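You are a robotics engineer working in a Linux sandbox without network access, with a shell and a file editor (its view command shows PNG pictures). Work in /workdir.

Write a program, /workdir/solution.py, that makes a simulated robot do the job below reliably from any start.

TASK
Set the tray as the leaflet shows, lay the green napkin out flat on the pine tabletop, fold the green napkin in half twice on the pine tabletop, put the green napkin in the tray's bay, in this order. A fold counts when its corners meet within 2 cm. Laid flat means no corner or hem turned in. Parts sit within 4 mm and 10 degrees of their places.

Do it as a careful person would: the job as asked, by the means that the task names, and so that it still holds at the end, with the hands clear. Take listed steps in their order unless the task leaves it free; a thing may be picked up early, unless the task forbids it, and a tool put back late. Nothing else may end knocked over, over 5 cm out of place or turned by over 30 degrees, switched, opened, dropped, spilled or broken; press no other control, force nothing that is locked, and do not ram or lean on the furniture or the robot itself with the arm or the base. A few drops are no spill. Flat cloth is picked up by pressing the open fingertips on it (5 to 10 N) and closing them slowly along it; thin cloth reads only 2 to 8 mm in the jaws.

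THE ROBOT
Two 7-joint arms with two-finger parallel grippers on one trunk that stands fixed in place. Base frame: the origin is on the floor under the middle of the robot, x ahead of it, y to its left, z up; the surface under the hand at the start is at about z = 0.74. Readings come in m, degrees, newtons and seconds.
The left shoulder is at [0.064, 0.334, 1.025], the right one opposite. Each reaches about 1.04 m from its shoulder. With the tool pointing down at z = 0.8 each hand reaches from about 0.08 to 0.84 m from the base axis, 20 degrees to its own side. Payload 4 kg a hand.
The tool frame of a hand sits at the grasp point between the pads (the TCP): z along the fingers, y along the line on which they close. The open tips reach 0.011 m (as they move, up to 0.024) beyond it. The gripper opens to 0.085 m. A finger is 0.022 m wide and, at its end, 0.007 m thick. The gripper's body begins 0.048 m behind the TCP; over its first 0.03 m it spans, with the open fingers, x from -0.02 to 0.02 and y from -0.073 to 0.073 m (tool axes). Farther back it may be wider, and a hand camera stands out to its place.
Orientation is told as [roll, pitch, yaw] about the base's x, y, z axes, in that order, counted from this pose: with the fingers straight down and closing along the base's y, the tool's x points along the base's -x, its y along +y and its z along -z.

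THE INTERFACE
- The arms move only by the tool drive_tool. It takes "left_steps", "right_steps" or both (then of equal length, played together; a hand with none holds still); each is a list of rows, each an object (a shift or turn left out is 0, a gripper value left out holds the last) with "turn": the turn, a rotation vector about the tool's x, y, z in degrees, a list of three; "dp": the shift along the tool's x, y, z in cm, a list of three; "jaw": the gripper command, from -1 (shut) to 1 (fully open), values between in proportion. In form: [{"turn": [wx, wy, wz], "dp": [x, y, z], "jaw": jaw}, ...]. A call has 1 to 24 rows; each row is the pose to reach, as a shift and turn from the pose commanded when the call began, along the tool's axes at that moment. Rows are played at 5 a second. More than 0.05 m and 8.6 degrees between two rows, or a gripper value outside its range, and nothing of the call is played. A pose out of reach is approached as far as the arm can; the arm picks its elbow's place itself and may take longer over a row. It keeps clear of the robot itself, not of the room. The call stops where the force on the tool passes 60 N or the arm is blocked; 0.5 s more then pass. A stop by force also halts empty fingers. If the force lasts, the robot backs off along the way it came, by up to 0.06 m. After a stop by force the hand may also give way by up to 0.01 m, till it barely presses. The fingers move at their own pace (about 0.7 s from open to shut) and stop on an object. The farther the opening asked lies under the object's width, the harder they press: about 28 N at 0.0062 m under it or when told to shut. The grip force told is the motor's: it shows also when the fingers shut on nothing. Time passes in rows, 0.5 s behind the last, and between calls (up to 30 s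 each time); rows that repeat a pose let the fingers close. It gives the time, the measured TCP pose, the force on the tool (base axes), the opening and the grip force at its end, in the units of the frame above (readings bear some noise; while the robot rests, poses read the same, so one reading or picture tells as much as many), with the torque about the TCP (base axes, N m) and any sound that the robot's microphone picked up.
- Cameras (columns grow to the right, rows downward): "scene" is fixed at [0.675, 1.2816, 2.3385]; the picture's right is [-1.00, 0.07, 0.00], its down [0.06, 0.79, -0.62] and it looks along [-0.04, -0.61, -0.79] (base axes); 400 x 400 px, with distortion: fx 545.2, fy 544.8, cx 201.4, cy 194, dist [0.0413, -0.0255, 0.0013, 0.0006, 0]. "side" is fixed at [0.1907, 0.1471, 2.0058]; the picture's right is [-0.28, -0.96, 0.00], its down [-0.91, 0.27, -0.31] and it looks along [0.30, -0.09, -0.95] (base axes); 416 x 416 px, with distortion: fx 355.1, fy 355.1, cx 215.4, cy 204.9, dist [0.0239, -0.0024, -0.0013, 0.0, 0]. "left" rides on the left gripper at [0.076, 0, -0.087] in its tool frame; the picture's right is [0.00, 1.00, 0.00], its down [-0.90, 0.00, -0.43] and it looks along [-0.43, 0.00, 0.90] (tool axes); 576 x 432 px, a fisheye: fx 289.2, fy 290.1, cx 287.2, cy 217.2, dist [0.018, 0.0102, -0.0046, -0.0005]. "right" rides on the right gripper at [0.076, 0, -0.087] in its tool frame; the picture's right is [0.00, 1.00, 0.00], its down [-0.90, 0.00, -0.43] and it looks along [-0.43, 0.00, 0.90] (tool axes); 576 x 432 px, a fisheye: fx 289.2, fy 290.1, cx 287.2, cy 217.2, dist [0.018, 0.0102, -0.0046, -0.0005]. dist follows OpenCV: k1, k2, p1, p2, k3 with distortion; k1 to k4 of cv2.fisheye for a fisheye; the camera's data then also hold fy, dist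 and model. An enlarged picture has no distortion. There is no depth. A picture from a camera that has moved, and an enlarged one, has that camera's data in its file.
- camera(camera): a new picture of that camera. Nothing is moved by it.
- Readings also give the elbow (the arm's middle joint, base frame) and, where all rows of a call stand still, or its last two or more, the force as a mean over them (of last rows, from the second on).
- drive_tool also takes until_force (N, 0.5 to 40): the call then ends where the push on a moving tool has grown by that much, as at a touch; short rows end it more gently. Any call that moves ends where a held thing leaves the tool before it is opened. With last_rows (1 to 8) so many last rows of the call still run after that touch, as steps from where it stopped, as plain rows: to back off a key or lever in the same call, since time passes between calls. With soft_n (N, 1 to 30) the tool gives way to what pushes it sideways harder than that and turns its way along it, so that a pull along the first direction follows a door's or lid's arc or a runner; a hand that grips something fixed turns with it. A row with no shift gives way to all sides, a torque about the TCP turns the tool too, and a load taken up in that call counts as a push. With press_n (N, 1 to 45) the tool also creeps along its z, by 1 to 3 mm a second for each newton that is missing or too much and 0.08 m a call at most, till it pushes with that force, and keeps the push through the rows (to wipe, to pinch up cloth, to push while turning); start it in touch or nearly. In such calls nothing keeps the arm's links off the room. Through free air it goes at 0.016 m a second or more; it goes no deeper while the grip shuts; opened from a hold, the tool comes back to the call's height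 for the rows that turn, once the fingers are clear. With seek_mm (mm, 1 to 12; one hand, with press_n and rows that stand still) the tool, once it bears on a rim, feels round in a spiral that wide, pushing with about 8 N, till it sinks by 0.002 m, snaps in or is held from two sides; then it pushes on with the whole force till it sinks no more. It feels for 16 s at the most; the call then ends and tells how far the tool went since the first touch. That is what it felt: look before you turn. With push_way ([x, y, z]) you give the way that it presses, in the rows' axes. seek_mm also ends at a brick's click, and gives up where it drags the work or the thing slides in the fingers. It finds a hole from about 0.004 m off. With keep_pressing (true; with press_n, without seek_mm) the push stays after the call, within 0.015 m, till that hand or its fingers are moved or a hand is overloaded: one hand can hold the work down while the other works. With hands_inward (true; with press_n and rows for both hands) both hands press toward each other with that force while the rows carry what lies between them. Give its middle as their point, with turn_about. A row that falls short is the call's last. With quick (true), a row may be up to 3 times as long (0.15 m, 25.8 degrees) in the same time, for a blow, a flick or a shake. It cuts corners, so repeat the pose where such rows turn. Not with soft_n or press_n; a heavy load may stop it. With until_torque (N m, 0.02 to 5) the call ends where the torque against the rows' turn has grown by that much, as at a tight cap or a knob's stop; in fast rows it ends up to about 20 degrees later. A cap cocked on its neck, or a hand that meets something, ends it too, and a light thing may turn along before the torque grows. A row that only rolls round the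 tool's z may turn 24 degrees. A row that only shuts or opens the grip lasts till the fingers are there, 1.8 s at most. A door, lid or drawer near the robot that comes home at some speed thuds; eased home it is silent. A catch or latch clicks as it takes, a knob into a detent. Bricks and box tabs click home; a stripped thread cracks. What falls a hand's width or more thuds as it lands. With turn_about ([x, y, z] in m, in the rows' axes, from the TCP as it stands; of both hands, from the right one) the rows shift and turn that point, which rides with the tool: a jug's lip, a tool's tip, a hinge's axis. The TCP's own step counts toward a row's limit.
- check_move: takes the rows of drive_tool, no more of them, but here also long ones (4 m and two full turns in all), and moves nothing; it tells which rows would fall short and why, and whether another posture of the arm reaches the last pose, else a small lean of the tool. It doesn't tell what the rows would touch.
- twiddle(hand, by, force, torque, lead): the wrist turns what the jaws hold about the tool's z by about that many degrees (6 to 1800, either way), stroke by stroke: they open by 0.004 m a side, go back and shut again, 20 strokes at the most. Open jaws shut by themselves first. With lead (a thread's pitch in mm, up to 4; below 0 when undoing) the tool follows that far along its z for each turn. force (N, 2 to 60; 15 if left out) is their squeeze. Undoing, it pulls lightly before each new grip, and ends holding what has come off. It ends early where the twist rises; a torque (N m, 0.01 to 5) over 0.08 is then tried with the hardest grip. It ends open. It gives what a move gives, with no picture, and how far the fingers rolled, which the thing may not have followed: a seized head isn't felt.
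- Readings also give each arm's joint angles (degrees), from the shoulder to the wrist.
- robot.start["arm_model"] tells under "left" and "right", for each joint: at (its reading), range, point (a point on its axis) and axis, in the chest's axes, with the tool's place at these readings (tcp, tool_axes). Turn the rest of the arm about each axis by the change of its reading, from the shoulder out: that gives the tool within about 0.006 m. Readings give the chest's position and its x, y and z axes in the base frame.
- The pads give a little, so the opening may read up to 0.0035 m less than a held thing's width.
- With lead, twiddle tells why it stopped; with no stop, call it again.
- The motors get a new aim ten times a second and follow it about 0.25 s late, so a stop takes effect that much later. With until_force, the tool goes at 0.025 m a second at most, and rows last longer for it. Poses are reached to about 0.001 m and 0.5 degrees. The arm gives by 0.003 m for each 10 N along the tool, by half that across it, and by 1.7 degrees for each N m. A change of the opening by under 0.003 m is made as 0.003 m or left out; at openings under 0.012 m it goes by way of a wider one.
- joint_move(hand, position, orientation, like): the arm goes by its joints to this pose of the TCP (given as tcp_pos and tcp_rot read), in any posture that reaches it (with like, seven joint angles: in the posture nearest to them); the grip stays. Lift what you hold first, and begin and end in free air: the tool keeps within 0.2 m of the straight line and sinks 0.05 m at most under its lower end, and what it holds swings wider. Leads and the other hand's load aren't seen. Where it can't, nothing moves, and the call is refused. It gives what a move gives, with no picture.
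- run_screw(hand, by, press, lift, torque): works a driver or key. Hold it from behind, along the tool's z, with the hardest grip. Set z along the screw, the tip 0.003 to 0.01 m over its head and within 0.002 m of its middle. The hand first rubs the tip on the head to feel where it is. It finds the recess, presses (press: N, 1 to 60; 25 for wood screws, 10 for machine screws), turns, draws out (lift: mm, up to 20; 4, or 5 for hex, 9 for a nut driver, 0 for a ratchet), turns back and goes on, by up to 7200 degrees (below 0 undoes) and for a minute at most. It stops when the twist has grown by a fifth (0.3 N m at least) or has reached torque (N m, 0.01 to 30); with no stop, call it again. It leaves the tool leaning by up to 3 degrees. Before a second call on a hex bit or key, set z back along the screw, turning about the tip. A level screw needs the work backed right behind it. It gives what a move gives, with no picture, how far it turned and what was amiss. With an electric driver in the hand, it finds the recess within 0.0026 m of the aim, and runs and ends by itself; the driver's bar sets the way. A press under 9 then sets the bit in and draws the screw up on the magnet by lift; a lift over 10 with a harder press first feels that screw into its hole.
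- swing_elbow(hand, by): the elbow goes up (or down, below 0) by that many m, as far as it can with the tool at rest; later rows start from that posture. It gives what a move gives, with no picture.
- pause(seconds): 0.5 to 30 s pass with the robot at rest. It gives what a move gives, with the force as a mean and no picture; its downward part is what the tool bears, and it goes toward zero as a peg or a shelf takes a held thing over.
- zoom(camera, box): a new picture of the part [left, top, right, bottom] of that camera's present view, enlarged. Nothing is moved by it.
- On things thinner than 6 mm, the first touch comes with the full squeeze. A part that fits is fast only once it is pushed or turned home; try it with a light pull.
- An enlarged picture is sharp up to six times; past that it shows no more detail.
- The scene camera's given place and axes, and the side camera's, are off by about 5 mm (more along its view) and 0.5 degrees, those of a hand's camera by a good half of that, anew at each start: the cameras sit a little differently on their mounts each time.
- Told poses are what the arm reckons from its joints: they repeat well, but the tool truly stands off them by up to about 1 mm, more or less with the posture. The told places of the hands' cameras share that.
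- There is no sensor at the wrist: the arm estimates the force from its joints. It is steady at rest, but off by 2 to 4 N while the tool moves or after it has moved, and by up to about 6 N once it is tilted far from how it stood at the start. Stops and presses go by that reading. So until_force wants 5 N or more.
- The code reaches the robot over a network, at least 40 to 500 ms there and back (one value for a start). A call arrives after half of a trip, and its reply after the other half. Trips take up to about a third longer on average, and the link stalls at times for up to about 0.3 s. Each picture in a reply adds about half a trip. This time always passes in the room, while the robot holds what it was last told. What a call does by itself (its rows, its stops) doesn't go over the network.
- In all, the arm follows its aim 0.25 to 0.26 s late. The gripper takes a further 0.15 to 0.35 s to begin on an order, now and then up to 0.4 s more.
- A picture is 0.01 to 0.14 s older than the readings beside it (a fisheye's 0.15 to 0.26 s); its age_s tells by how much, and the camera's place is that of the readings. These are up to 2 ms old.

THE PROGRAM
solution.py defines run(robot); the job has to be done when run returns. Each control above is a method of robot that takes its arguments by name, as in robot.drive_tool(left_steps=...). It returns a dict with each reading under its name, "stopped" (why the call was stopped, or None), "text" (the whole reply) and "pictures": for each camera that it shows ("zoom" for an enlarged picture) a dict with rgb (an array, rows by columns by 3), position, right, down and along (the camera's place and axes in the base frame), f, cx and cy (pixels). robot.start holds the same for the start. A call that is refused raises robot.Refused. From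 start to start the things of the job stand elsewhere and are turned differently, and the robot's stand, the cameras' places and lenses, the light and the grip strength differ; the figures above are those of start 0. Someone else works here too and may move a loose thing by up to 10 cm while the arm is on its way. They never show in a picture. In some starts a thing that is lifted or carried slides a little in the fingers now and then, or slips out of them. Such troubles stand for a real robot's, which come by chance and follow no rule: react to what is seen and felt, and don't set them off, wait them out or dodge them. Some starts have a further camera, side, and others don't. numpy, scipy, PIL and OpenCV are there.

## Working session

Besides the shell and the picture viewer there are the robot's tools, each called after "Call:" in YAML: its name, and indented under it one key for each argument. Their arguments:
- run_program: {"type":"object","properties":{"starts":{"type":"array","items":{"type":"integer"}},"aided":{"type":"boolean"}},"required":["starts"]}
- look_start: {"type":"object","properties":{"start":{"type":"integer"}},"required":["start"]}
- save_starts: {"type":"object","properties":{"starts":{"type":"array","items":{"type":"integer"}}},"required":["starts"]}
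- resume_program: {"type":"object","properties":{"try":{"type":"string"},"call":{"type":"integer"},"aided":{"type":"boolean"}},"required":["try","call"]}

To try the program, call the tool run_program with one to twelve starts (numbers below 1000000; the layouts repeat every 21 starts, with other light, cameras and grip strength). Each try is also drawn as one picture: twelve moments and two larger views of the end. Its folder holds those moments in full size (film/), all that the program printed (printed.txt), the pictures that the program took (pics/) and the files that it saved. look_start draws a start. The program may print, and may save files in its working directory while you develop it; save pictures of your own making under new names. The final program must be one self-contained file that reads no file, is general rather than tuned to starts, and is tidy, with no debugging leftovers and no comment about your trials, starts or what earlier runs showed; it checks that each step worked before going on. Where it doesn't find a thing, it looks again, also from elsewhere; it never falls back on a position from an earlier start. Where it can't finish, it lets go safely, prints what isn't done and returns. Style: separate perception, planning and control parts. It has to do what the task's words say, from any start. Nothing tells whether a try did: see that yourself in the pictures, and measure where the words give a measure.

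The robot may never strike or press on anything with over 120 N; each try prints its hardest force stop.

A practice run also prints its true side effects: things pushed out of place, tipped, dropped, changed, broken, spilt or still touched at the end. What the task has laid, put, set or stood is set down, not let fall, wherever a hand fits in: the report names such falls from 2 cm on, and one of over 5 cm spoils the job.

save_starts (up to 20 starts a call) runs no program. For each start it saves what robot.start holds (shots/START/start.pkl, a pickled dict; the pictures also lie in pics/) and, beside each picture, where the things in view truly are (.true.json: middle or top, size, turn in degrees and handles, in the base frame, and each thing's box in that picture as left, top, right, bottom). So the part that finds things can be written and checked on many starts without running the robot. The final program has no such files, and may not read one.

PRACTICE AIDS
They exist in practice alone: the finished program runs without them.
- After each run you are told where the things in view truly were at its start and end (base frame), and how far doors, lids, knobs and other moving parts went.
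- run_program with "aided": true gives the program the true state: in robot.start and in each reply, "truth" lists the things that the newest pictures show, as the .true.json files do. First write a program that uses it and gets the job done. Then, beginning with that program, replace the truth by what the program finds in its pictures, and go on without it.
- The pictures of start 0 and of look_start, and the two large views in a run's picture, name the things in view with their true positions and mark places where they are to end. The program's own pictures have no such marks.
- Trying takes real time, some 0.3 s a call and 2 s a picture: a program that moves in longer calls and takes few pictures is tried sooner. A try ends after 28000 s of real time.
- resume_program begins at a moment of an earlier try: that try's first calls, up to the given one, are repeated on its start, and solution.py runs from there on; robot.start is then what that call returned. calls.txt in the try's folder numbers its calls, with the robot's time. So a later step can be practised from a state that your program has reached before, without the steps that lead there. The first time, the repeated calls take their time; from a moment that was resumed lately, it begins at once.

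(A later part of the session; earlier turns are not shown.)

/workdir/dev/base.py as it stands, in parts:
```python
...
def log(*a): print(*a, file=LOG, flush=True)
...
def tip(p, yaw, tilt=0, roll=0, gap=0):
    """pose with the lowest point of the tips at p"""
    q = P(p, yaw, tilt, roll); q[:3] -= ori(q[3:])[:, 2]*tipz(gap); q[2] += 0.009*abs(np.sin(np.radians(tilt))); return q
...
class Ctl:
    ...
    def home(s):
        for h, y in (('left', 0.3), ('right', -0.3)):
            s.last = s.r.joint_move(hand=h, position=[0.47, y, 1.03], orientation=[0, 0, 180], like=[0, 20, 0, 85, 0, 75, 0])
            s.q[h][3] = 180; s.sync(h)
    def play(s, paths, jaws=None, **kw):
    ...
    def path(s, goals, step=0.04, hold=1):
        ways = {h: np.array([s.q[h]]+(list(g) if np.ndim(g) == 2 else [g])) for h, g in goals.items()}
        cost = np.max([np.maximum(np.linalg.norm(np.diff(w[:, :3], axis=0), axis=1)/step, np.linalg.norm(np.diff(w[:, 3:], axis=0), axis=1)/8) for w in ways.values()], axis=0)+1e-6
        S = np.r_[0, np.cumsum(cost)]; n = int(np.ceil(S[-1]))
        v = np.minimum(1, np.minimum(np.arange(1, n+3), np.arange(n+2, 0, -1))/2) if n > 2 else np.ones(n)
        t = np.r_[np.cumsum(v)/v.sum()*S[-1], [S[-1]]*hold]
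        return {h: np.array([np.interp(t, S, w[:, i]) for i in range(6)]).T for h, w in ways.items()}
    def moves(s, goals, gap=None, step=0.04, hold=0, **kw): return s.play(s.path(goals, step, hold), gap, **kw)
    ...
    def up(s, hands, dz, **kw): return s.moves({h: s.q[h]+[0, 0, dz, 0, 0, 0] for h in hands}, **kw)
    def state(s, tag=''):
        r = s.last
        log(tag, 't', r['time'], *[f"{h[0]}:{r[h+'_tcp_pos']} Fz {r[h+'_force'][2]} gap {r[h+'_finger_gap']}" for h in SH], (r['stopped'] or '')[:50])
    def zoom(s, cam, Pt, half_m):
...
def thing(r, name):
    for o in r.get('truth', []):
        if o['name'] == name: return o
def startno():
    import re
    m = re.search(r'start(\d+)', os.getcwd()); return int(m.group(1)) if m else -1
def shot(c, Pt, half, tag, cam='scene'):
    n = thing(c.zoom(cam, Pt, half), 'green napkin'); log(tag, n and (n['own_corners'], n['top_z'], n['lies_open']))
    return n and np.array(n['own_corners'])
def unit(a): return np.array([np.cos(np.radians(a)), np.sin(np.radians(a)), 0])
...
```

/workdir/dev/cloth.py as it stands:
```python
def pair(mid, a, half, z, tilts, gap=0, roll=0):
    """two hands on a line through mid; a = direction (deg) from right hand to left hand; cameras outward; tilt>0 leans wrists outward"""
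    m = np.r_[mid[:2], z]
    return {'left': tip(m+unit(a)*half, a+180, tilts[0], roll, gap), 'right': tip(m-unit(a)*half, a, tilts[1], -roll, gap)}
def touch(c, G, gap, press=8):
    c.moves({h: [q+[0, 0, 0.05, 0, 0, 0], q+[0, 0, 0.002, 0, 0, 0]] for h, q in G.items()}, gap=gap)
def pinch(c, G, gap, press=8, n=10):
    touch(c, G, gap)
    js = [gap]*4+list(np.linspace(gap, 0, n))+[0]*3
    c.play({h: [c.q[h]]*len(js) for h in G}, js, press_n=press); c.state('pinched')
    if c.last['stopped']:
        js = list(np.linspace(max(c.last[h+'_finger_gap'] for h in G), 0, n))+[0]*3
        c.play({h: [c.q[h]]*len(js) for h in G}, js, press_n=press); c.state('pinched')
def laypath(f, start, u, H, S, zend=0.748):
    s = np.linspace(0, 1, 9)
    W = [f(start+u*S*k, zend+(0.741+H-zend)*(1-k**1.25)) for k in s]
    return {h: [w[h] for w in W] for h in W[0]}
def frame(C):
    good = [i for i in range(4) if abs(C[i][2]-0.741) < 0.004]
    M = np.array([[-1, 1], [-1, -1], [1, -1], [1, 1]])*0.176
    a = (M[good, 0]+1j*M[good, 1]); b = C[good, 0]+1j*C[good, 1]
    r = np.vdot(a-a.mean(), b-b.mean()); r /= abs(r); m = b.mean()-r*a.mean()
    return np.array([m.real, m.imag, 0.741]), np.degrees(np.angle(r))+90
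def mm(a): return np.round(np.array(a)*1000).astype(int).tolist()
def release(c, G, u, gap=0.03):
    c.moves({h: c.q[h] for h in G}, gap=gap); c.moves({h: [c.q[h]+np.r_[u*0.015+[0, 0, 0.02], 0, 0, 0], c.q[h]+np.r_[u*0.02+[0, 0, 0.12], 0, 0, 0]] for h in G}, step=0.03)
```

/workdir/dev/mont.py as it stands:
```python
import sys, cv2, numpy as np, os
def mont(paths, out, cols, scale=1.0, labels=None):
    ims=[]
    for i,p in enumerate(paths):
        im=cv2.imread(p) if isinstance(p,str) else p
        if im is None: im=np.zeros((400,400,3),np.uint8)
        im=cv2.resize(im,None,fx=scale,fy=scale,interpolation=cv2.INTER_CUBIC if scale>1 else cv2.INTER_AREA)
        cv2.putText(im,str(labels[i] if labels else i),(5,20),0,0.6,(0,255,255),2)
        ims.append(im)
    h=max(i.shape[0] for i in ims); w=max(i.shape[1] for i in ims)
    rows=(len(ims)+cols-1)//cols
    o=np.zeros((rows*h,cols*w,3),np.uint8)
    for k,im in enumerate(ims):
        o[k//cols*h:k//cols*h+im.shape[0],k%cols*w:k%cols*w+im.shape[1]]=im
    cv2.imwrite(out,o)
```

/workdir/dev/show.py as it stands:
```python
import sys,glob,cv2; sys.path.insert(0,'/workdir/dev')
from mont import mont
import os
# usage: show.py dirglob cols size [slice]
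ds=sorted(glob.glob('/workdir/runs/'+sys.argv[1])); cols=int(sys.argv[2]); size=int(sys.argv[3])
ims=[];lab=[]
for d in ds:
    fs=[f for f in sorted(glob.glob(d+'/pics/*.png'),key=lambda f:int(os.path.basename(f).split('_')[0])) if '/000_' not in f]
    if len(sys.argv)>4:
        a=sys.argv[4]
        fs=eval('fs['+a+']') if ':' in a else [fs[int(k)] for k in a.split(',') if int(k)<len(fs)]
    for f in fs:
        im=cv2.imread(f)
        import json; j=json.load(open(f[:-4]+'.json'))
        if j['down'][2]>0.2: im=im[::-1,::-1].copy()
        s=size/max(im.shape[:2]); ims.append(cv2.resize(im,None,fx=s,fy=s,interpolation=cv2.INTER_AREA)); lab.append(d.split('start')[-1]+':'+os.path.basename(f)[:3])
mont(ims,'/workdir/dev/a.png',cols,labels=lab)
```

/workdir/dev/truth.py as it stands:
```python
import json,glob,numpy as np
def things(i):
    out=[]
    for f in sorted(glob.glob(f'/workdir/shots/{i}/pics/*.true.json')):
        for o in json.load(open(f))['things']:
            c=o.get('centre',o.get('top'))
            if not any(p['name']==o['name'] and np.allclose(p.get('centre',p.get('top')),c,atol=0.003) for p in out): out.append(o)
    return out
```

```bash
cd /workdir; cat >> dev/cloth.py <<'EOF'
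def pair2(mid, a, half, z, tilts, gap=0):
    """as pair, but the right hand's camera faces inward"""
    m = np.r_[mid[:2], z]
    return {'left': tip(m+unit(a)*half, a+180, tilts[0], 0, gap), 'right': tip(m-unit(a)*half, a+180, -tilts[1], 0, gap)}
def corners(robot): return np.array(thing(robot.camera(camera='scene'), 'green napkin')['own_corners'])
def spread(C): return mm(max(np.linalg.norm(a-b) for a in C for b in C))
EOF
cat > dev/m.py <<'EOF'
def main(robot):
    c = Ctl(robot); v = startno(); log('start', v)
    C = np.array(thing(robot.start, 'green napkin')['own_corners']); t = np.array(thing(robot.start, 'guest tray')['centre'])
    c.home()
    m, a = frame(C)
    goal = np.array([t[0]+0.0, t[1]+0.33, 0.741])
    g = 0.06; tl = (3, 15)
    G = pair2(m, a, 0.13, 0.741, tl, g)
    c.moves({h: q+[0, 0, 0.12, 0, 0, 0] for h, q in G.items()}, gap=g)
    touch(c, G, g)
    c.play({h: [c.q[h]]*4 for h in G}, press_n=6)
    E = pair2(goal, 90, 0.13, 0.741, tl, g)
    for h in E: E[h][2] = c.q[h][2]
    c.moves(E, step=0.012, press_n=6)
    c.up(E, 0.06); C = corners(robot)
    m, a = frame(C)
    pinch(c, pair2(m, a, 0.15, 0.741, tl, g), g)
    A = 25
    f = lambda p, z: pair2(p, A, 0.151, z, tl)
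    c.moves(pair2(m, a, 0.151, 0.741+0.19, tl), step=0.025)
    u = unit(A-90)
    mid = np.array([t[0]-0.005, t[1]+0.30, 0]); st = mid-u*0.125
    W = [pair2(m+(st-m)*k, a+(A-a)*k, 0.151, 0.741+0.19, tl) for k in np.linspace(0, 1, 7)]
    c.moves({h: [w[h] for w in W] for h in G}, step=0.02, hold=3); c.state('turned')
    c.moves(f(st, 0.741+0.165), step=0.02)
    c.moves(laypath(f, st, u, 0.16, 0.2), step=0.018)
    release(c, G, u)
    C = shot(c, goal, 0.25, 'fold1'); log('ERR1', mm(C[3]-C[0]), mm(C[2]-C[1]), 'hem-spine', mm((C.mean(0)-st-u*0.2)@u))
    hem = C.mean(0); d = C[0]+C[3]-C[1]-C[2]; a = np.degrees(np.arctan2(d[1], d[0])); m = hem+unit(a-90)*0.084
    g, pr = {0: (0.06, 8), 1: (0.06, 12), 2: (0.075, 10), 3: (0.05, 10)}[v//21]
    tl = (10, 20); hs = 0.066
    c.moves(pair2(m, 90, 0.16, 0.9, tl, g), gap=g); c.moves(pair(m, 100, 0.16, 0.9, tl, g))
    G = pair(m, a+90, hs, 0.743, tl, g)
    c.moves({h: q+[0, 0, 0.08, 0, 0, 0] for h, q in G.items()})
    pinch(c, G, g, pr)
    f = lambda p, z: pair(p, a+90, hs, z, tl)
    c.moves(f(m, 0.741+0.165), step=0.025); c.state('lifted'); shot(c, m+[0, 0, 0.08], 0.18, 'lifted')
    u = -unit(a); st = m-u*0.10
    c.moves(f(st, 0.741+0.165), step=0.02)
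    c.moves(laypath(f, st, u, 0.16, 0.2, 0.751), step=0.018)
    release(c, G, u)
    c.moves(pair(m, a+90, 0.16, 0.93, tl, g))
    C = shot(c, m, 0.16, 'fold2'); log('ERR2', mm(C-C.mean(0)), spread(C))
    c.zoom('left', m, 0.14)
EOF
cat dev/base.py dev/cloth.py dev/m.py > solution.py
```

```text
(no output)
```

Call:
run_program:
  starts: [19,40,61,82]
  aided: true

```text
start 19: the program ran to its end; ended at 92 s after 31 calls; force stops 0; side effects: none; picture: runs/012_start19/film.png
truly, at the start (base frame, m): copper cup middle [0.791, -0.226, 0.76], turned 154.0 degrees; copper cup middle [0.557, -0.357, 0.76], turned -96.0 degrees; salt shaker middle [0.382, -0.438, 0.769], turned -52.0 degrees; pepper shaker middle [0.405, -0.257, 0.769], turned 165.0 degrees; mini white pumpkin middle [0.456, -0.379, 0.76], turned -69.0 degrees; mini orange pumpkin middle [0.474, -0.301, 0.761], turned -79.0 degrees; thanks card middle [0.688, -0.255, 0.776], turned -51.0 degrees; votive candle middle [0.389, -0.314, 0.774], turned -90.0 degrees; votive candle middle [0.75, -0.395, 0.774], turned -143.0 degrees; green napkin middle [0.547, 0.24, 0.741], its own corners [[0.432, 0.469, 0.741], [0.324, 0.133, 0.741], [0.654, 0.045, 0.777], [0.764, 0.355, 0.741]], 100% lying open; pine tabletop top [0.64, 0.1, 0.74], turned -90.0 degrees; tray's bay top [0.484, -0.07, 0.748], turned -90.0 degrees; card block middle [0.688, -0.255, 0.748], turned -51.0 degrees; guest tray middle [0.545, -0.07, 0.753], turned -90.0 degrees; tray leaflet middle [0.842, 0.037, 0.873], turned -91.0 degrees
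truly, at the end (base frame, m): copper cup middle [0.791, -0.226, 0.76], turned 154.0 degrees; copper cup middle [0.557, -0.357, 0.76], turned -96.0 degrees; salt shaker middle [0.382, -0.438, 0.769], turned -52.0 degrees; pepper shaker middle [0.405, -0.257, 0.769], turned 165.0 degrees; mini white pumpkin middle [0.456, -0.379, 0.76], turned -69.0 degrees; mini orange pumpkin middle [0.474, -0.301, 0.761], turned -79.0 degrees; thanks card middle [0.688, -0.255, 0.776], turned -51.0 degrees; votive candle middle [0.389, -0.314, 0.774], turned -90.0 degrees; votive candle middle [0.75, -0.395, 0.774], turned -143.0 degrees; green napkin middle [0.599, 0.231, 0.76], its own corners [[0.578, 0.324, 0.741], [0.549, 0.323, 0.741], [0.495, 0.228, 0.741], [0.601, 0.231, 0.741]], 22% lying open; pine tabletop top [0.64, 0.1, 0.74], turned -90.0 degrees; tray's bay top [0.484, -0.07, 0.748], turned -90.0 degrees; guest tray middle [0.545, -0.07, 0.753], turned -90.0 degrees; tray leaflet middle [0.842, 0.037, 0.873], turned -91.0 degrees; card block middle [0.688, -0.255, 0.748], turned -51.0 degrees

start 40: the program ran to its end; ended at 87 s after 31 calls; force stops 0; side effects: none; picture: runs/012_start40/film.png
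truly, at the start (base frame, m): copper cup middle [0.791, -0.226, 0.76], turned 154.0 degrees; copper cup middle [0.557, -0.357, 0.76], turned -96.0 degrees; salt shaker middle [0.382, -0.438, 0.769], turned -52.0 degrees; pepper shaker middle [0.405, -0.257, 0.769], turned 165.0 degrees; mini white pumpkin middle [0.456, -0.379, 0.76], turned -69.0 degrees; mini orange pumpkin middle [0.474, -0.301, 0.761], turned -79.0 degrees; thanks card middle [0.688, -0.255, 0.776], turned -51.0 degrees; votive candle middle [0.389, -0.314, 0.774], turned -90.0 degrees; votive candle middle [0.75, -0.395, 0.774], turned -143.0 degrees; green napkin middle [0.547, 0.24, 0.741], its own corners [[0.432, 0.469, 0.741], [0.324, 0.133, 0.741], [0.654, 0.045, 0.777], [0.764, 0.355, 0.741]], 100% lying open; pine tabletop top [0.64, 0.1, 0.74], turned -90.0 degrees; tray's bay top [0.484, -0.07, 0.748], turned -90.0 degrees; card block middle [0.688, -0.255, 0.748], turned -51.0 degrees; guest tray middle [0.545, -0.07, 0.753], turned -90.0 degrees
truly, at the end (base frame, m): copper cup middle [0.791, -0.226, 0.76], turned 154.0 degrees; copper cup middle [0.557, -0.357, 0.76], turned -96.0 degrees; salt shaker middle [0.382, -0.438, 0.769], turned -52.0 degrees; pepper shaker middle [0.405, -0.257, 0.769], turned 165.0 degrees; mini white pumpkin middle [0.456, -0.379, 0.76], turned -69.0 degrees; mini orange pumpkin middle [0.474, -0.301, 0.761], turned -79.0 degrees; thanks card middle [0.688, -0.255, 0.776], turned -51.0 degrees; votive candle middle [0.389, -0.314, 0.774], turned -90.0 degrees; votive candle middle [0.75, -0.395, 0.774], turned -143.0 degrees; green napkin middle [0.608, 0.236, 0.764], its own corners [[0.553, 0.318, 0.741], [0.536, 0.315, 0.741], [0.521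, 0.264, 0.744], [0.593, 0.244, 0.741]], 20% lying open; pine tabletop top [0.64, 0.1, 0.74], turned -90.0 degrees; tray's bay top [0.484, -0.07, 0.748], turned -90.0 degrees; guest tray middle [0.545, -0.07, 0.753], turned -90.0 degrees; tray leaflet middle [0.842, 0.037, 0.873], turned -91.0 degrees; card block middle [0.688, -0.255, 0.748], turned -51.0 degrees

start 61: the program ran to its end; ended at 84 s after 31 calls; force stops 0; side effects: none; picture: runs/012_start61/film.png
truly, at the start (base frame, m): copper cup middle [0.791, -0.226, 0.76], turned 154.0 degrees; copper cup middle [0.557, -0.357, 0.76], turned -96.0 degrees; salt shaker middle [0.382, -0.438, 0.769], turned -52.0 degrees; pepper shaker middle [0.405, -0.257, 0.769], turned 165.0 degrees; mini white pumpkin middle [0.456, -0.379, 0.76], turned -69.0 degrees; mini orange pumpkin middle [0.474, -0.301, 0.761], turned -79.0 degrees; thanks card middle [0.688, -0.255, 0.776], turned -51.0 degrees; votive candle middle [0.389, -0.314, 0.774], turned -90.0 degrees; votive candle middle [0.75, -0.395, 0.774], turned -143.0 degrees; green napkin middle [0.547, 0.24, 0.741], its own corners [[0.432, 0.469, 0.741], [0.324, 0.133, 0.741], [0.654, 0.045, 0.777], [0.764, 0.355, 0.741]], 100% lying open; pine tabletop top [0.64, 0.1, 0.74], turned -90.0 degrees; tray's bay top [0.484, -0.07, 0.748], turned -90.0 degrees; card block middle [0.688, -0.255, 0.748], turned -51.0 degrees; guest tray middle [0.545, -0.07, 0.753], turned -90.0 degrees
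truly, at the end (base frame, m): copper cup middle [0.791, -0.226, 0.76], turned 154.0 degrees; copper cup middle [0.557, -0.357, 0.76], turned -96.0 degrees; salt shaker middle [0.382, -0.438, 0.769], turned -52.0 degrees; pepper shaker middle [0.405, -0.257, 0.769], turned 165.0 degrees; mini white pumpkin middle [0.456, -0.379, 0.76], turned -69.0 degrees; mini orange pumpkin middle [0.474, -0.301, 0.761], turned -79.0 degrees; thanks card middle [0.688, -0.255, 0.776], turned -51.0 degrees; votive candle middle [0.389, -0.314, 0.774], turned -90.0 degrees; votive candle middle [0.75, -0.395, 0.774], turned -143.0 degrees; green napkin middle [0.601, 0.217, 0.755], its own corners [[0.574, 0.302, 0.744], [0.539, 0.291, 0.741], [0.559, 0.3, 0.741], [0.581, 0.279, 0.74]], 17% lying open; pine tabletop top [0.64, 0.1, 0.74], turned -90.0 degrees; tray's bay top [0.484, -0.07, 0.748], turned -90.0 degrees; guest tray middle [0.545, -0.07, 0.753], turned -90.0 degrees; tray leaflet middle [0.842, 0.037, 0.873], turned -91.0 degrees; card block middle [0.688, -0.255, 0.748], turned -51.0 degrees

start 82: the program ran to its end; ended at 78 s after 31 calls; force stops 0; side effects: none; picture: runs/012_start82/film.png
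truly, at the start (base frame, m): copper cup middle [0.791, -0.226, 0.76], turned 154.0 degrees; copper cup middle [0.557, -0.357, 0.76], turned -96.0 degrees; salt shaker middle [0.382, -0.438, 0.769], turned -52.0 degrees; pepper shaker middle [0.405, -0.257, 0.769], turned 165.0 degrees; mini white pumpkin middle [0.456, -0.379, 0.76], turned -69.0 degrees; mini orange pumpkin middle [0.474, -0.301, 0.761], turned -79.0 degrees; thanks card middle [0.688, -0.255, 0.776], turned -51.0 degrees; votive candle middle [0.389, -0.314, 0.774], turned -90.0 degrees; votive candle middle [0.75, -0.395, 0.774], turned -143.0 degrees; green napkin middle [0.547, 0.24, 0.741], its own corners [[0.432, 0.469, 0.741], [0.324, 0.133, 0.741], [0.654, 0.045, 0.777], [0.764, 0.355, 0.741]], 100% lying open; pine tabletop top [0.64, 0.1, 0.74], turned -90.0 degrees; tray's bay top [0.484, -0.07, 0.748], turned -90.0 degrees; guest tray middle [0.545, -0.07, 0.753], turned -90.0 degrees; card block middle [0.688, -0.255, 0.748], turned -51.0 degrees
truly, at the end (base frame, m): copper cup middle [0.791, -0.226, 0.76], turned 154.0 degrees; copper cup middle [0.557, -0.357, 0.76], turned -96.0 degrees; salt shaker middle [0.382, -0.438, 0.769], turned -52.0 degrees; pepper shaker middle [0.405, -0.257, 0.769], turned 165.0 degrees; mini white pumpkin middle [0.456, -0.379, 0.76], turned -69.0 degrees; mini orange pumpkin middle [0.474, -0.301, 0.761], turned -79.0 degrees; thanks card middle [0.688, -0.255, 0.776], turned -51.0 degrees; votive candle middle [0.389, -0.314, 0.774], turned -90.0 degrees; votive candle middle [0.75, -0.395, 0.774], turned -143.0 degrees; green napkin middle [0.615, 0.286, 0.749], its own corners [[0.766, 0.358, 0.741], [0.442, 0.3, 0.741], [0.659, 0.197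, 0.741], [0.714, 0.355, 0.741]], 39% lying open; pine tabletop top [0.64, 0.1, 0.74], turned -90.0 degrees; tray's bay top [0.484, -0.07, 0.748], turned -90.0 degrees; tray leaflet middle [0.842, 0.037, 0.873], turned -91.0 degrees; guest tray middle [0.545, -0.07, 0.753], turned -90.0 degrees; card block middle [0.688, -0.255, 0.748], turned -51.0 degrees
```

```bash
cd /workdir; for d in runs/012_*; do cat $d/log.txt | cut -c1-210; done; python3 dev/show.py '012_*' 4 400 2:6
```

```text
start 19
pinched t 39.9 l:[0.5459, 0.4089, 0.7653] Fz 7.0 gap 0.0024 r:[0.5433, 0.1044, 0.7673] Fz 8.7 gap 0.0035 
turned t 47.2 l:[0.6254, 0.4081, 0.9536] Fz -1.0 gap 0.0024 r:[0.3447, 0.2762, 0.9533] Fz -0.3 gap 0.0032 
fold1 ([[0.676, 0.365, 0.741], [0.353, 0.222, 0.741], [0.349, 0.213, 0.741], [0.67, 0.357, 0.741]], 0.755, 0.5)
ERR1 [-6, -8, 0] [-4, -9, 0] hem-spine -141
pinched t 78.8 l:[0.5196, 0.2747, 0.7671] Fz 8.2 gap 0.0108 r:[0.5744, 0.1492, 0.7662] Fz 8.7 gap 0.0049 
lifted t 81.8 l:[0.5178, 0.2771, 0.9269] Fz -1.8 gap 0.0084 r:[0.5766, 0.1443, 0.9243] Fz 0.0 gap 0.0043 
lifted ([[0.521, 0.296, 0.741], [0.491, 0.305, 0.771], [0.492, 0.248, 0.741], [0.599, 0.234, 0.741]], 0.92, 0.13)
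short left [  0.6089   0.3174   0.9317 294.0202  10.       0.    ] [  0.5633   0.2978   0.9272 294.2     10.       0.3   ] None 
short right [  0.6678   0.1853   0.9321 114.0202  20.       0.    ] [  0.6094   0.1584   0.9256 113.8     20.1      0.    ] None 
short left [  0.4263   0.236    0.7767 294.0202  10.       0.    ] [  0.5689   0.3      0.9279 294.2     10.       0.2   ] None 
short right [  0.4851   0.1039   0.7771 114.0202  20.       0.    ] [  0.6109   0.1594   0.9248 114.      19.9      0.4   ] None 
short left [  0.5505   0.2918   1.0478 294.2     10.       0.2   ] [  0.5527   0.2923   1.0165 294.2     10.       0.2   ] None 
short right [  0.5928   0.1511   1.045  114.      19.9      0.4   ] [  0.5934   0.151    0.9928 113.9     20.       0.9   ] None 
fold2 ([[0.578, 0.324, 0.741], [0.549, 0.323, 0.741], [0.495, 0.228, 0.741], [0.601, 0.231, 0.741]], 0.823, 0.22)
ERR2 [[22, 47, 0], [-7, 46, 0], [-61, -49, 0], [45, -46, 0]] 127
start 40
pinched t 39.2 l:[0.5484, 0.4119, 0.766] Fz 6.5 gap 0.0025 r:[0.5431, 0.1055, 0.767] Fz 9.0 gap 0.0022 
turned t 46.4 l:[0.6251, 0.4071, 0.9532] Fz -1.1 gap 0.0025 r:[0.3444, 0.2762, 0.955] Fz 0.6 gap 0.0022 
fold1 ([[0.675, 0.369, 0.741], [0.354, 0.22, 0.741], [0.349, 0.213, 0.741], [0.669, 0.361, 0.741]], 0.757, 0.5)
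ERR1 [-6, -8, 0] [-5, -7, 0] hem-spine -142
pinched t 75.2 l:[0.5225, 0.2766, 0.7674] Fz 12.1 gap 0.0112 r:[0.5759, 0.1528, 0.7668] Fz 13.5 gap 0.0032 
lifted t 77.8 l:[0.5161, 0.2772, 0.9254] Fz -2.9 gap 0.0112 r:[0.5782, 0.1472, 0.9231] Fz -0.7 gap 0.0032 
lifted ([[0.539, 0.301, 0.741], [0.509, 0.285, 0.754], [0.489, 0.257, 0.741], [0.589, 0.248, 0.741]], 0.917, 0.1)
short left [  0.6083   0.3203   0.9317 294.8601  10.       0.    ] [  0.5488   0.2929   0.9254 295.1      9.8      0.8   ] None 
short right [  0.6691   0.1891   0.9321 114.8601  20.       0.    ] [  0.607    0.1599   0.924  114.5     19.7      0.1   ] None 
short left [  0.4268   0.2362   0.7767 294.8601  10.       0.    ] [  0.5558   0.2959   0.9261 294.9      9.8      0.7   ] None 
short right [  0.4876   0.105    0.7771 114.8601  20.       0.    ] [  0.6087   0.1606   0.9243 114.5     20.       0.3   ] None 
short left [  0.5378   0.2882   1.0455 294.9      9.8      0.65  ] [  0.5394   0.2895   1.0141 294.9      9.8      0.6   ] None 
short right [  0.5909   0.1517   1.0439 114.5     19.95     0.3   ] [  0.5914   0.1513   0.9903 114.5     20.       0.6   ] None 
fold2 ([[0.553, 0.318, 0.741], [0.536, 0.315, 0.741], [0.521, 0.264, 0.744], [0.593, 0.244, 0.741]], 0.825, 0.2)
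ERR2 [[2, 33, -1], [-15, 30, -1], [-30, -21, 2], [42, -41, -1]] 91
start 61
pinched t 33.7 l:[0.5479, 0.4103, 0.7657] Fz 8.1 gap 0.0023 r:[0.5427, 0.1063, 0.7666] Fz 7.7 gap 0.002 
turned t 41.0 l:[0.6243, 0.4085, 0.9533] Fz -0.9 gap 0.0023 r:[0.3446, 0.2759, 0.9531] Fz 1.4 gap 0.002 
fold1 ([[0.675, 0.369, 0.741], [0.354, 0.22, 0.741], [0.35, 0.214, 0.741], [0.666, 0.359, 0.741]], 0.756, 0.5)
ERR1 [-9, -10, 0] [-4, -6, 0] hem-spine -142
pinched t 70.2 l:[0.518, 0.2754, 0.7674] Fz 9.5 gap 0.0026 r:[0.5776, 0.154, 0.766] Fz 12.1 gap 0.0033 
lifted t 72.8 l:[0.5165, 0.2774, 0.9269] Fz -1.5 gap 0.0026 r:[0.5753, 0.1476, 0.9232] Fz -0.4 gap 0.0033 
lifted ([[0.517, 0.296, 0.756], [0.517, 0.279, 0.769], [0.521, 0.278, 0.754], [0.521, 0.281, 0.755]], 0.934, 0.08)
short left [  0.6078   0.3199   0.9317 294.7751  10.       0.    ] [  0.5614   0.2975   0.9277 294.6     10.2      0.2   ] None 
short right [  0.6684   0.1886   0.9321 114.7751  20.       0.    ] [  0.6064   0.1616   0.9243 114.6     20.       0.1   ] None 
short left [  0.4262   0.2361   0.7767 294.7751  10.       0.    ] [  0.5672   0.3001   0.9284 294.5     10.2      0.2   ] None 
short right [  0.4868   0.1048   0.7771 114.7751  20.       0.    ] [  0.6075   0.1629   0.9243 114.7     20.3      0.4   ] None 
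short left [  0.5489   0.2912   1.0487 294.5     10.2      0.2   ] [  0.5502   0.2953   1.0165 295.1      9.8     -0.    ] None 
short right [  0.5892   0.1549   1.0447 114.65    20.3      0.4   ] [  0.5907   0.1516   0.9889 114.7     19.9      0.6   ] None 
fold2 ([[0.574, 0.302, 0.744], [0.539, 0.291, 0.741], [0.559, 0.3, 0.741], [0.581, 0.279, 0.74]], 0.787, 0.17)
ERR2 [[11, 9, 2], [-24, -2, -1], [-4, 7, -1], [18, -14, -2]] 44
start 82
pinched t 39.2 l:[0.5474, 0.4108, 0.766] Fz 7.5 gap 0.0024 r:[0.5418, 0.1066, 0.7672] Fz 7.9 gap 0.0077 
short left [  0.5481   0.412    0.9559 268.3634   3.       0.    ] [  0.5474   0.4122   0.8684 268.5      2.9      0.1   ] stopped in row 6 (right hand): the held thing left the tool; the commanded pose is now 
short right [  0.5393   0.1025   0.957  268.3634 -15.       0.    ] [  0.5397   0.1026   0.8674 268.3    -15.1      0.2   ] stopped in row 6 (right hand): the held thing left the tool; the commanded pose is now
turned t 46.3 l:[0.6258, 0.4076, 0.9556] Fz -1.4 gap 0.0024 r:[0.3446, 0.2765, 0.9569] Fz 0.4 gap 0.0 
fold1 ([[0.766, 0.358, 0.741], [0.442, 0.3, 0.741], [0.659, 0.197, 0.741], [0.714, 0.355, 0.741]], 0.784, 0.39)
ERR1 [-52, -3, 0] [217, -103, 0] hem-spine -96
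short left [  0.6584   0.3906   0.9219 280.      10.       0.    ] [  0.6763   0.392    0.9225 273.7      9.9     -0.    ] None 
short right [  0.7159   0.065    0.9225 100.      20.       0.    ] [  0.694    0.0623   0.921  213.5     -7.3     -0.    ] None 
short left [  0.6524   0.29     0.8449 299.6797  10.       0.    ] [  0.6758   0.3883   0.9191 274.7      9.9      0.1   ] None 
short right [  0.723    0.166    0.8455 119.6797  20.       0.    ] [  0.6935   0.0623   0.9196 212.3     -7.1      0.1   ] None 
short left [  0.6524   0.29     0.7669 299.6797  10.       0.    ] [  0.6747   0.3849   0.9158 275.5      9.9      0.1   ] None 
short right [  0.723    0.166    0.7675 119.6797  20.       0.    ] [  0.6922   0.0638   0.9175 210.9     -7.1      0.1   ] None 
pinched t 69.0 l:[0.6754, 0.3733, 0.852] Fz 0.0 gap 0.0 r:[0.6997, 0.0682, 0.8503] Fz 0.2 gap 0.0 
short left [  0.6521   0.2906   0.9317 299.6797  10.       0.    ] [  0.6732   0.3639   0.8618 278.3     10.       0.1   ] None 
short right [  0.7237   0.1649   0.9321 119.6797  20.       0.    ] [  0.7002   0.0714   0.8542 206.5     -6.2      0.2   ] None 
lifted t 70.3 l:[0.6732, 0.3639, 0.8618] Fz -1.6 gap 0.0 r:[0.7002, 0.0714, 0.8542] Fz -0.8 gap 0.0 
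lifted ([[0.766, 0.358, 0.741], [0.442, 0.3, 0.741], [0.659, 0.197, 0.741], [0.714, 0.355, 0.741]], 0.784, 0.39)
short left [  0.7389   0.3401   0.9317 299.6797  10.       0.    ] [  0.6752   0.3629   0.8639 279.2     10.       0.2   ] None 
short right [  0.8106   0.2144   0.9321 119.6797  20.       0.    ] [  0.6999   0.0714   0.8537 206.6     -6.1      0.2   ] None 
short left [  0.6031   0.2627   0.8164 299.6797  10.       0.    ] [  0.6778   0.3618   0.8662 280.1     10.       0.1   ] None 
short right [  0.6748   0.137    0.8168 119.6797  20.       0.    ] [  0.7      0.0714   0.8537 206.1     -6.1      0.2   ] None 
short left [  0.6605   0.3521   0.9866 280.1     10.       0.1   ] [  0.6607   0.3527   0.9764 280.1     10.       0.1   ] None 
short right [  0.6825   0.0614   0.9736 206.1     -6.1      0.2   ] [  0.6817   0.0618   0.942  206.      -6.5      0.3   ] None 
short left [  0.6058   0.3717   0.9519 299.6797  10.       0.    ] [  0.6591   0.3537   0.9757 280.6     10.       0.1   ] None 
short right [  0.7696   0.0844   0.9525 119.6797  20.       0.    ] [  0.6816   0.0617   0.942  205.      -6.5      0.3   ] None 
fold2 ([[0.766, 0.358, 0.741], [0.442, 0.3, 0.741], [0.659, 0.197, 0.741], [0.714, 0.355, 0.741]], 0.784, 0.39)
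ERR2 [[121, 55, 0], [-203, -3, 0], [14, -105, 0], [69, 52, 0]] 329
```

View /workdir/dev/a.png

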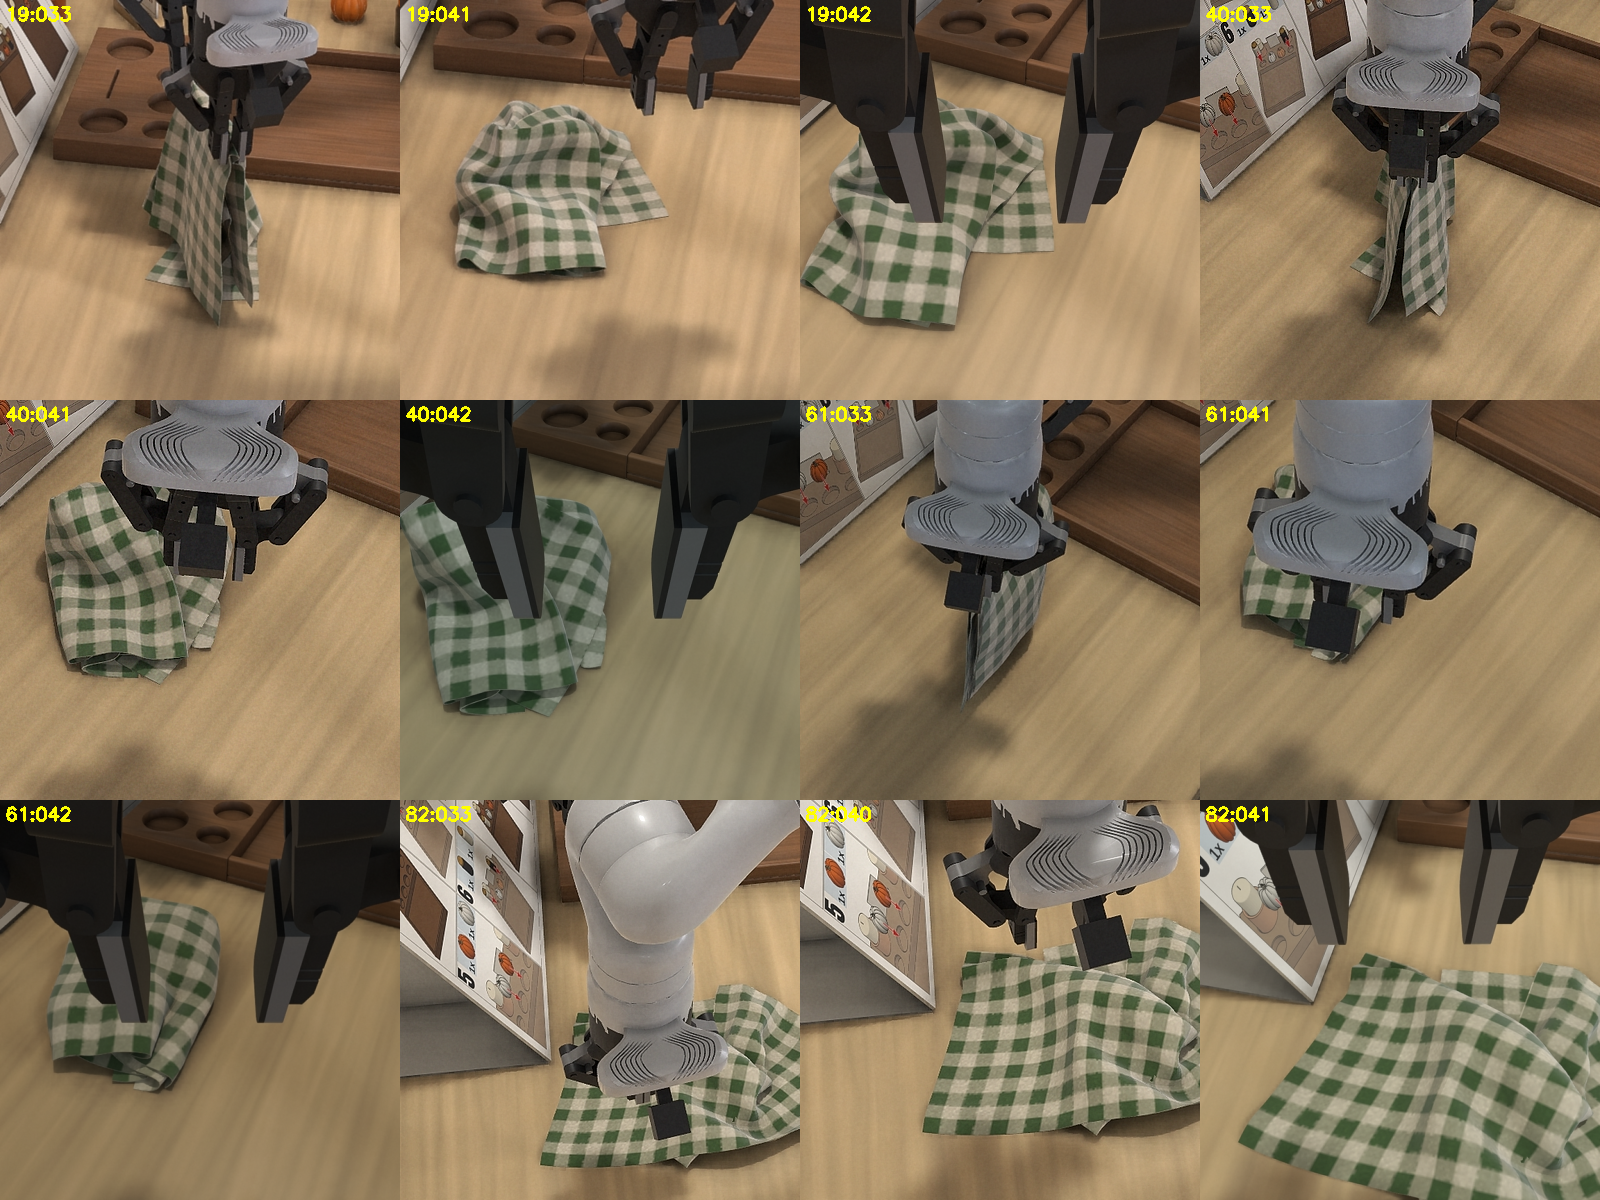

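```bash
cd /workdir
python3 - <<'EOF'
import sys; sys.path.insert(0,'dev')
from truth import things
for i in range(21):
    T=things(i); 
    g=lambda n:[o for o in (T if isinstance(T,list) else T.values()) if o['name']==n]
    try: print(i, g('guest tray')[0]['centre'][:2], g('green napkin')[0]['centre'][:2], g('tray leaflet')[0]['centre'][:2] if g('tray leaflet') else None)
    except Exception as e: print(i,e, type(T)); break
EOF
```

```text
0 [0.545, -0.17] [0.523, 0.172] None
1 [0.595, -0.07] [0.61, 0.215] [0.895, 0.105]
2 [0.645, -0.02] [0.645, 0.318] None
3 [0.645, -0.07] [0.589, 0.268] None
4 [0.545, -0.12] [0.51, 0.253] [0.841, 0.002]
5 [0.645, -0.07] [0.58, 0.285] None
6 [0.595, -0.17] [0.556, 0.203] None
7 [0.545, -0.07] [0.524, 0.246] None
8 [0.595, -0.22] [0.551, 0.112] None
9 [0.545, -0.12] [0.527, 0.244] None
10 [0.495, -0.02] [0.455, 0.392] [0.793, 0.101]
11 [0.595, -0.17] [0.579, 0.16] [0.899, -0.05]
12 [0.495, -0.22] [0.473, 0.18] None
13 [0.545, -0.07] [0.503, 0.274] None
14 [0.595, -0.12] [0.616, 0.219] None
15 [0.545, -0.07] [0.552, 0.316] [0.849, 0.05]
16 [0.495, -0.07] [0.483, 0.231] [0.799, 0.05]
17 [0.545, -0.07] [0.487, 0.292] None
18 [0.645, -0.07] [0.617, 0.316] None
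19 [0.545, -0.07] [0.547, 0.24] [0.842, 0.037]
20 [0.545, -0.12] [0.499, 0.213] [0.84, 0.008]
```

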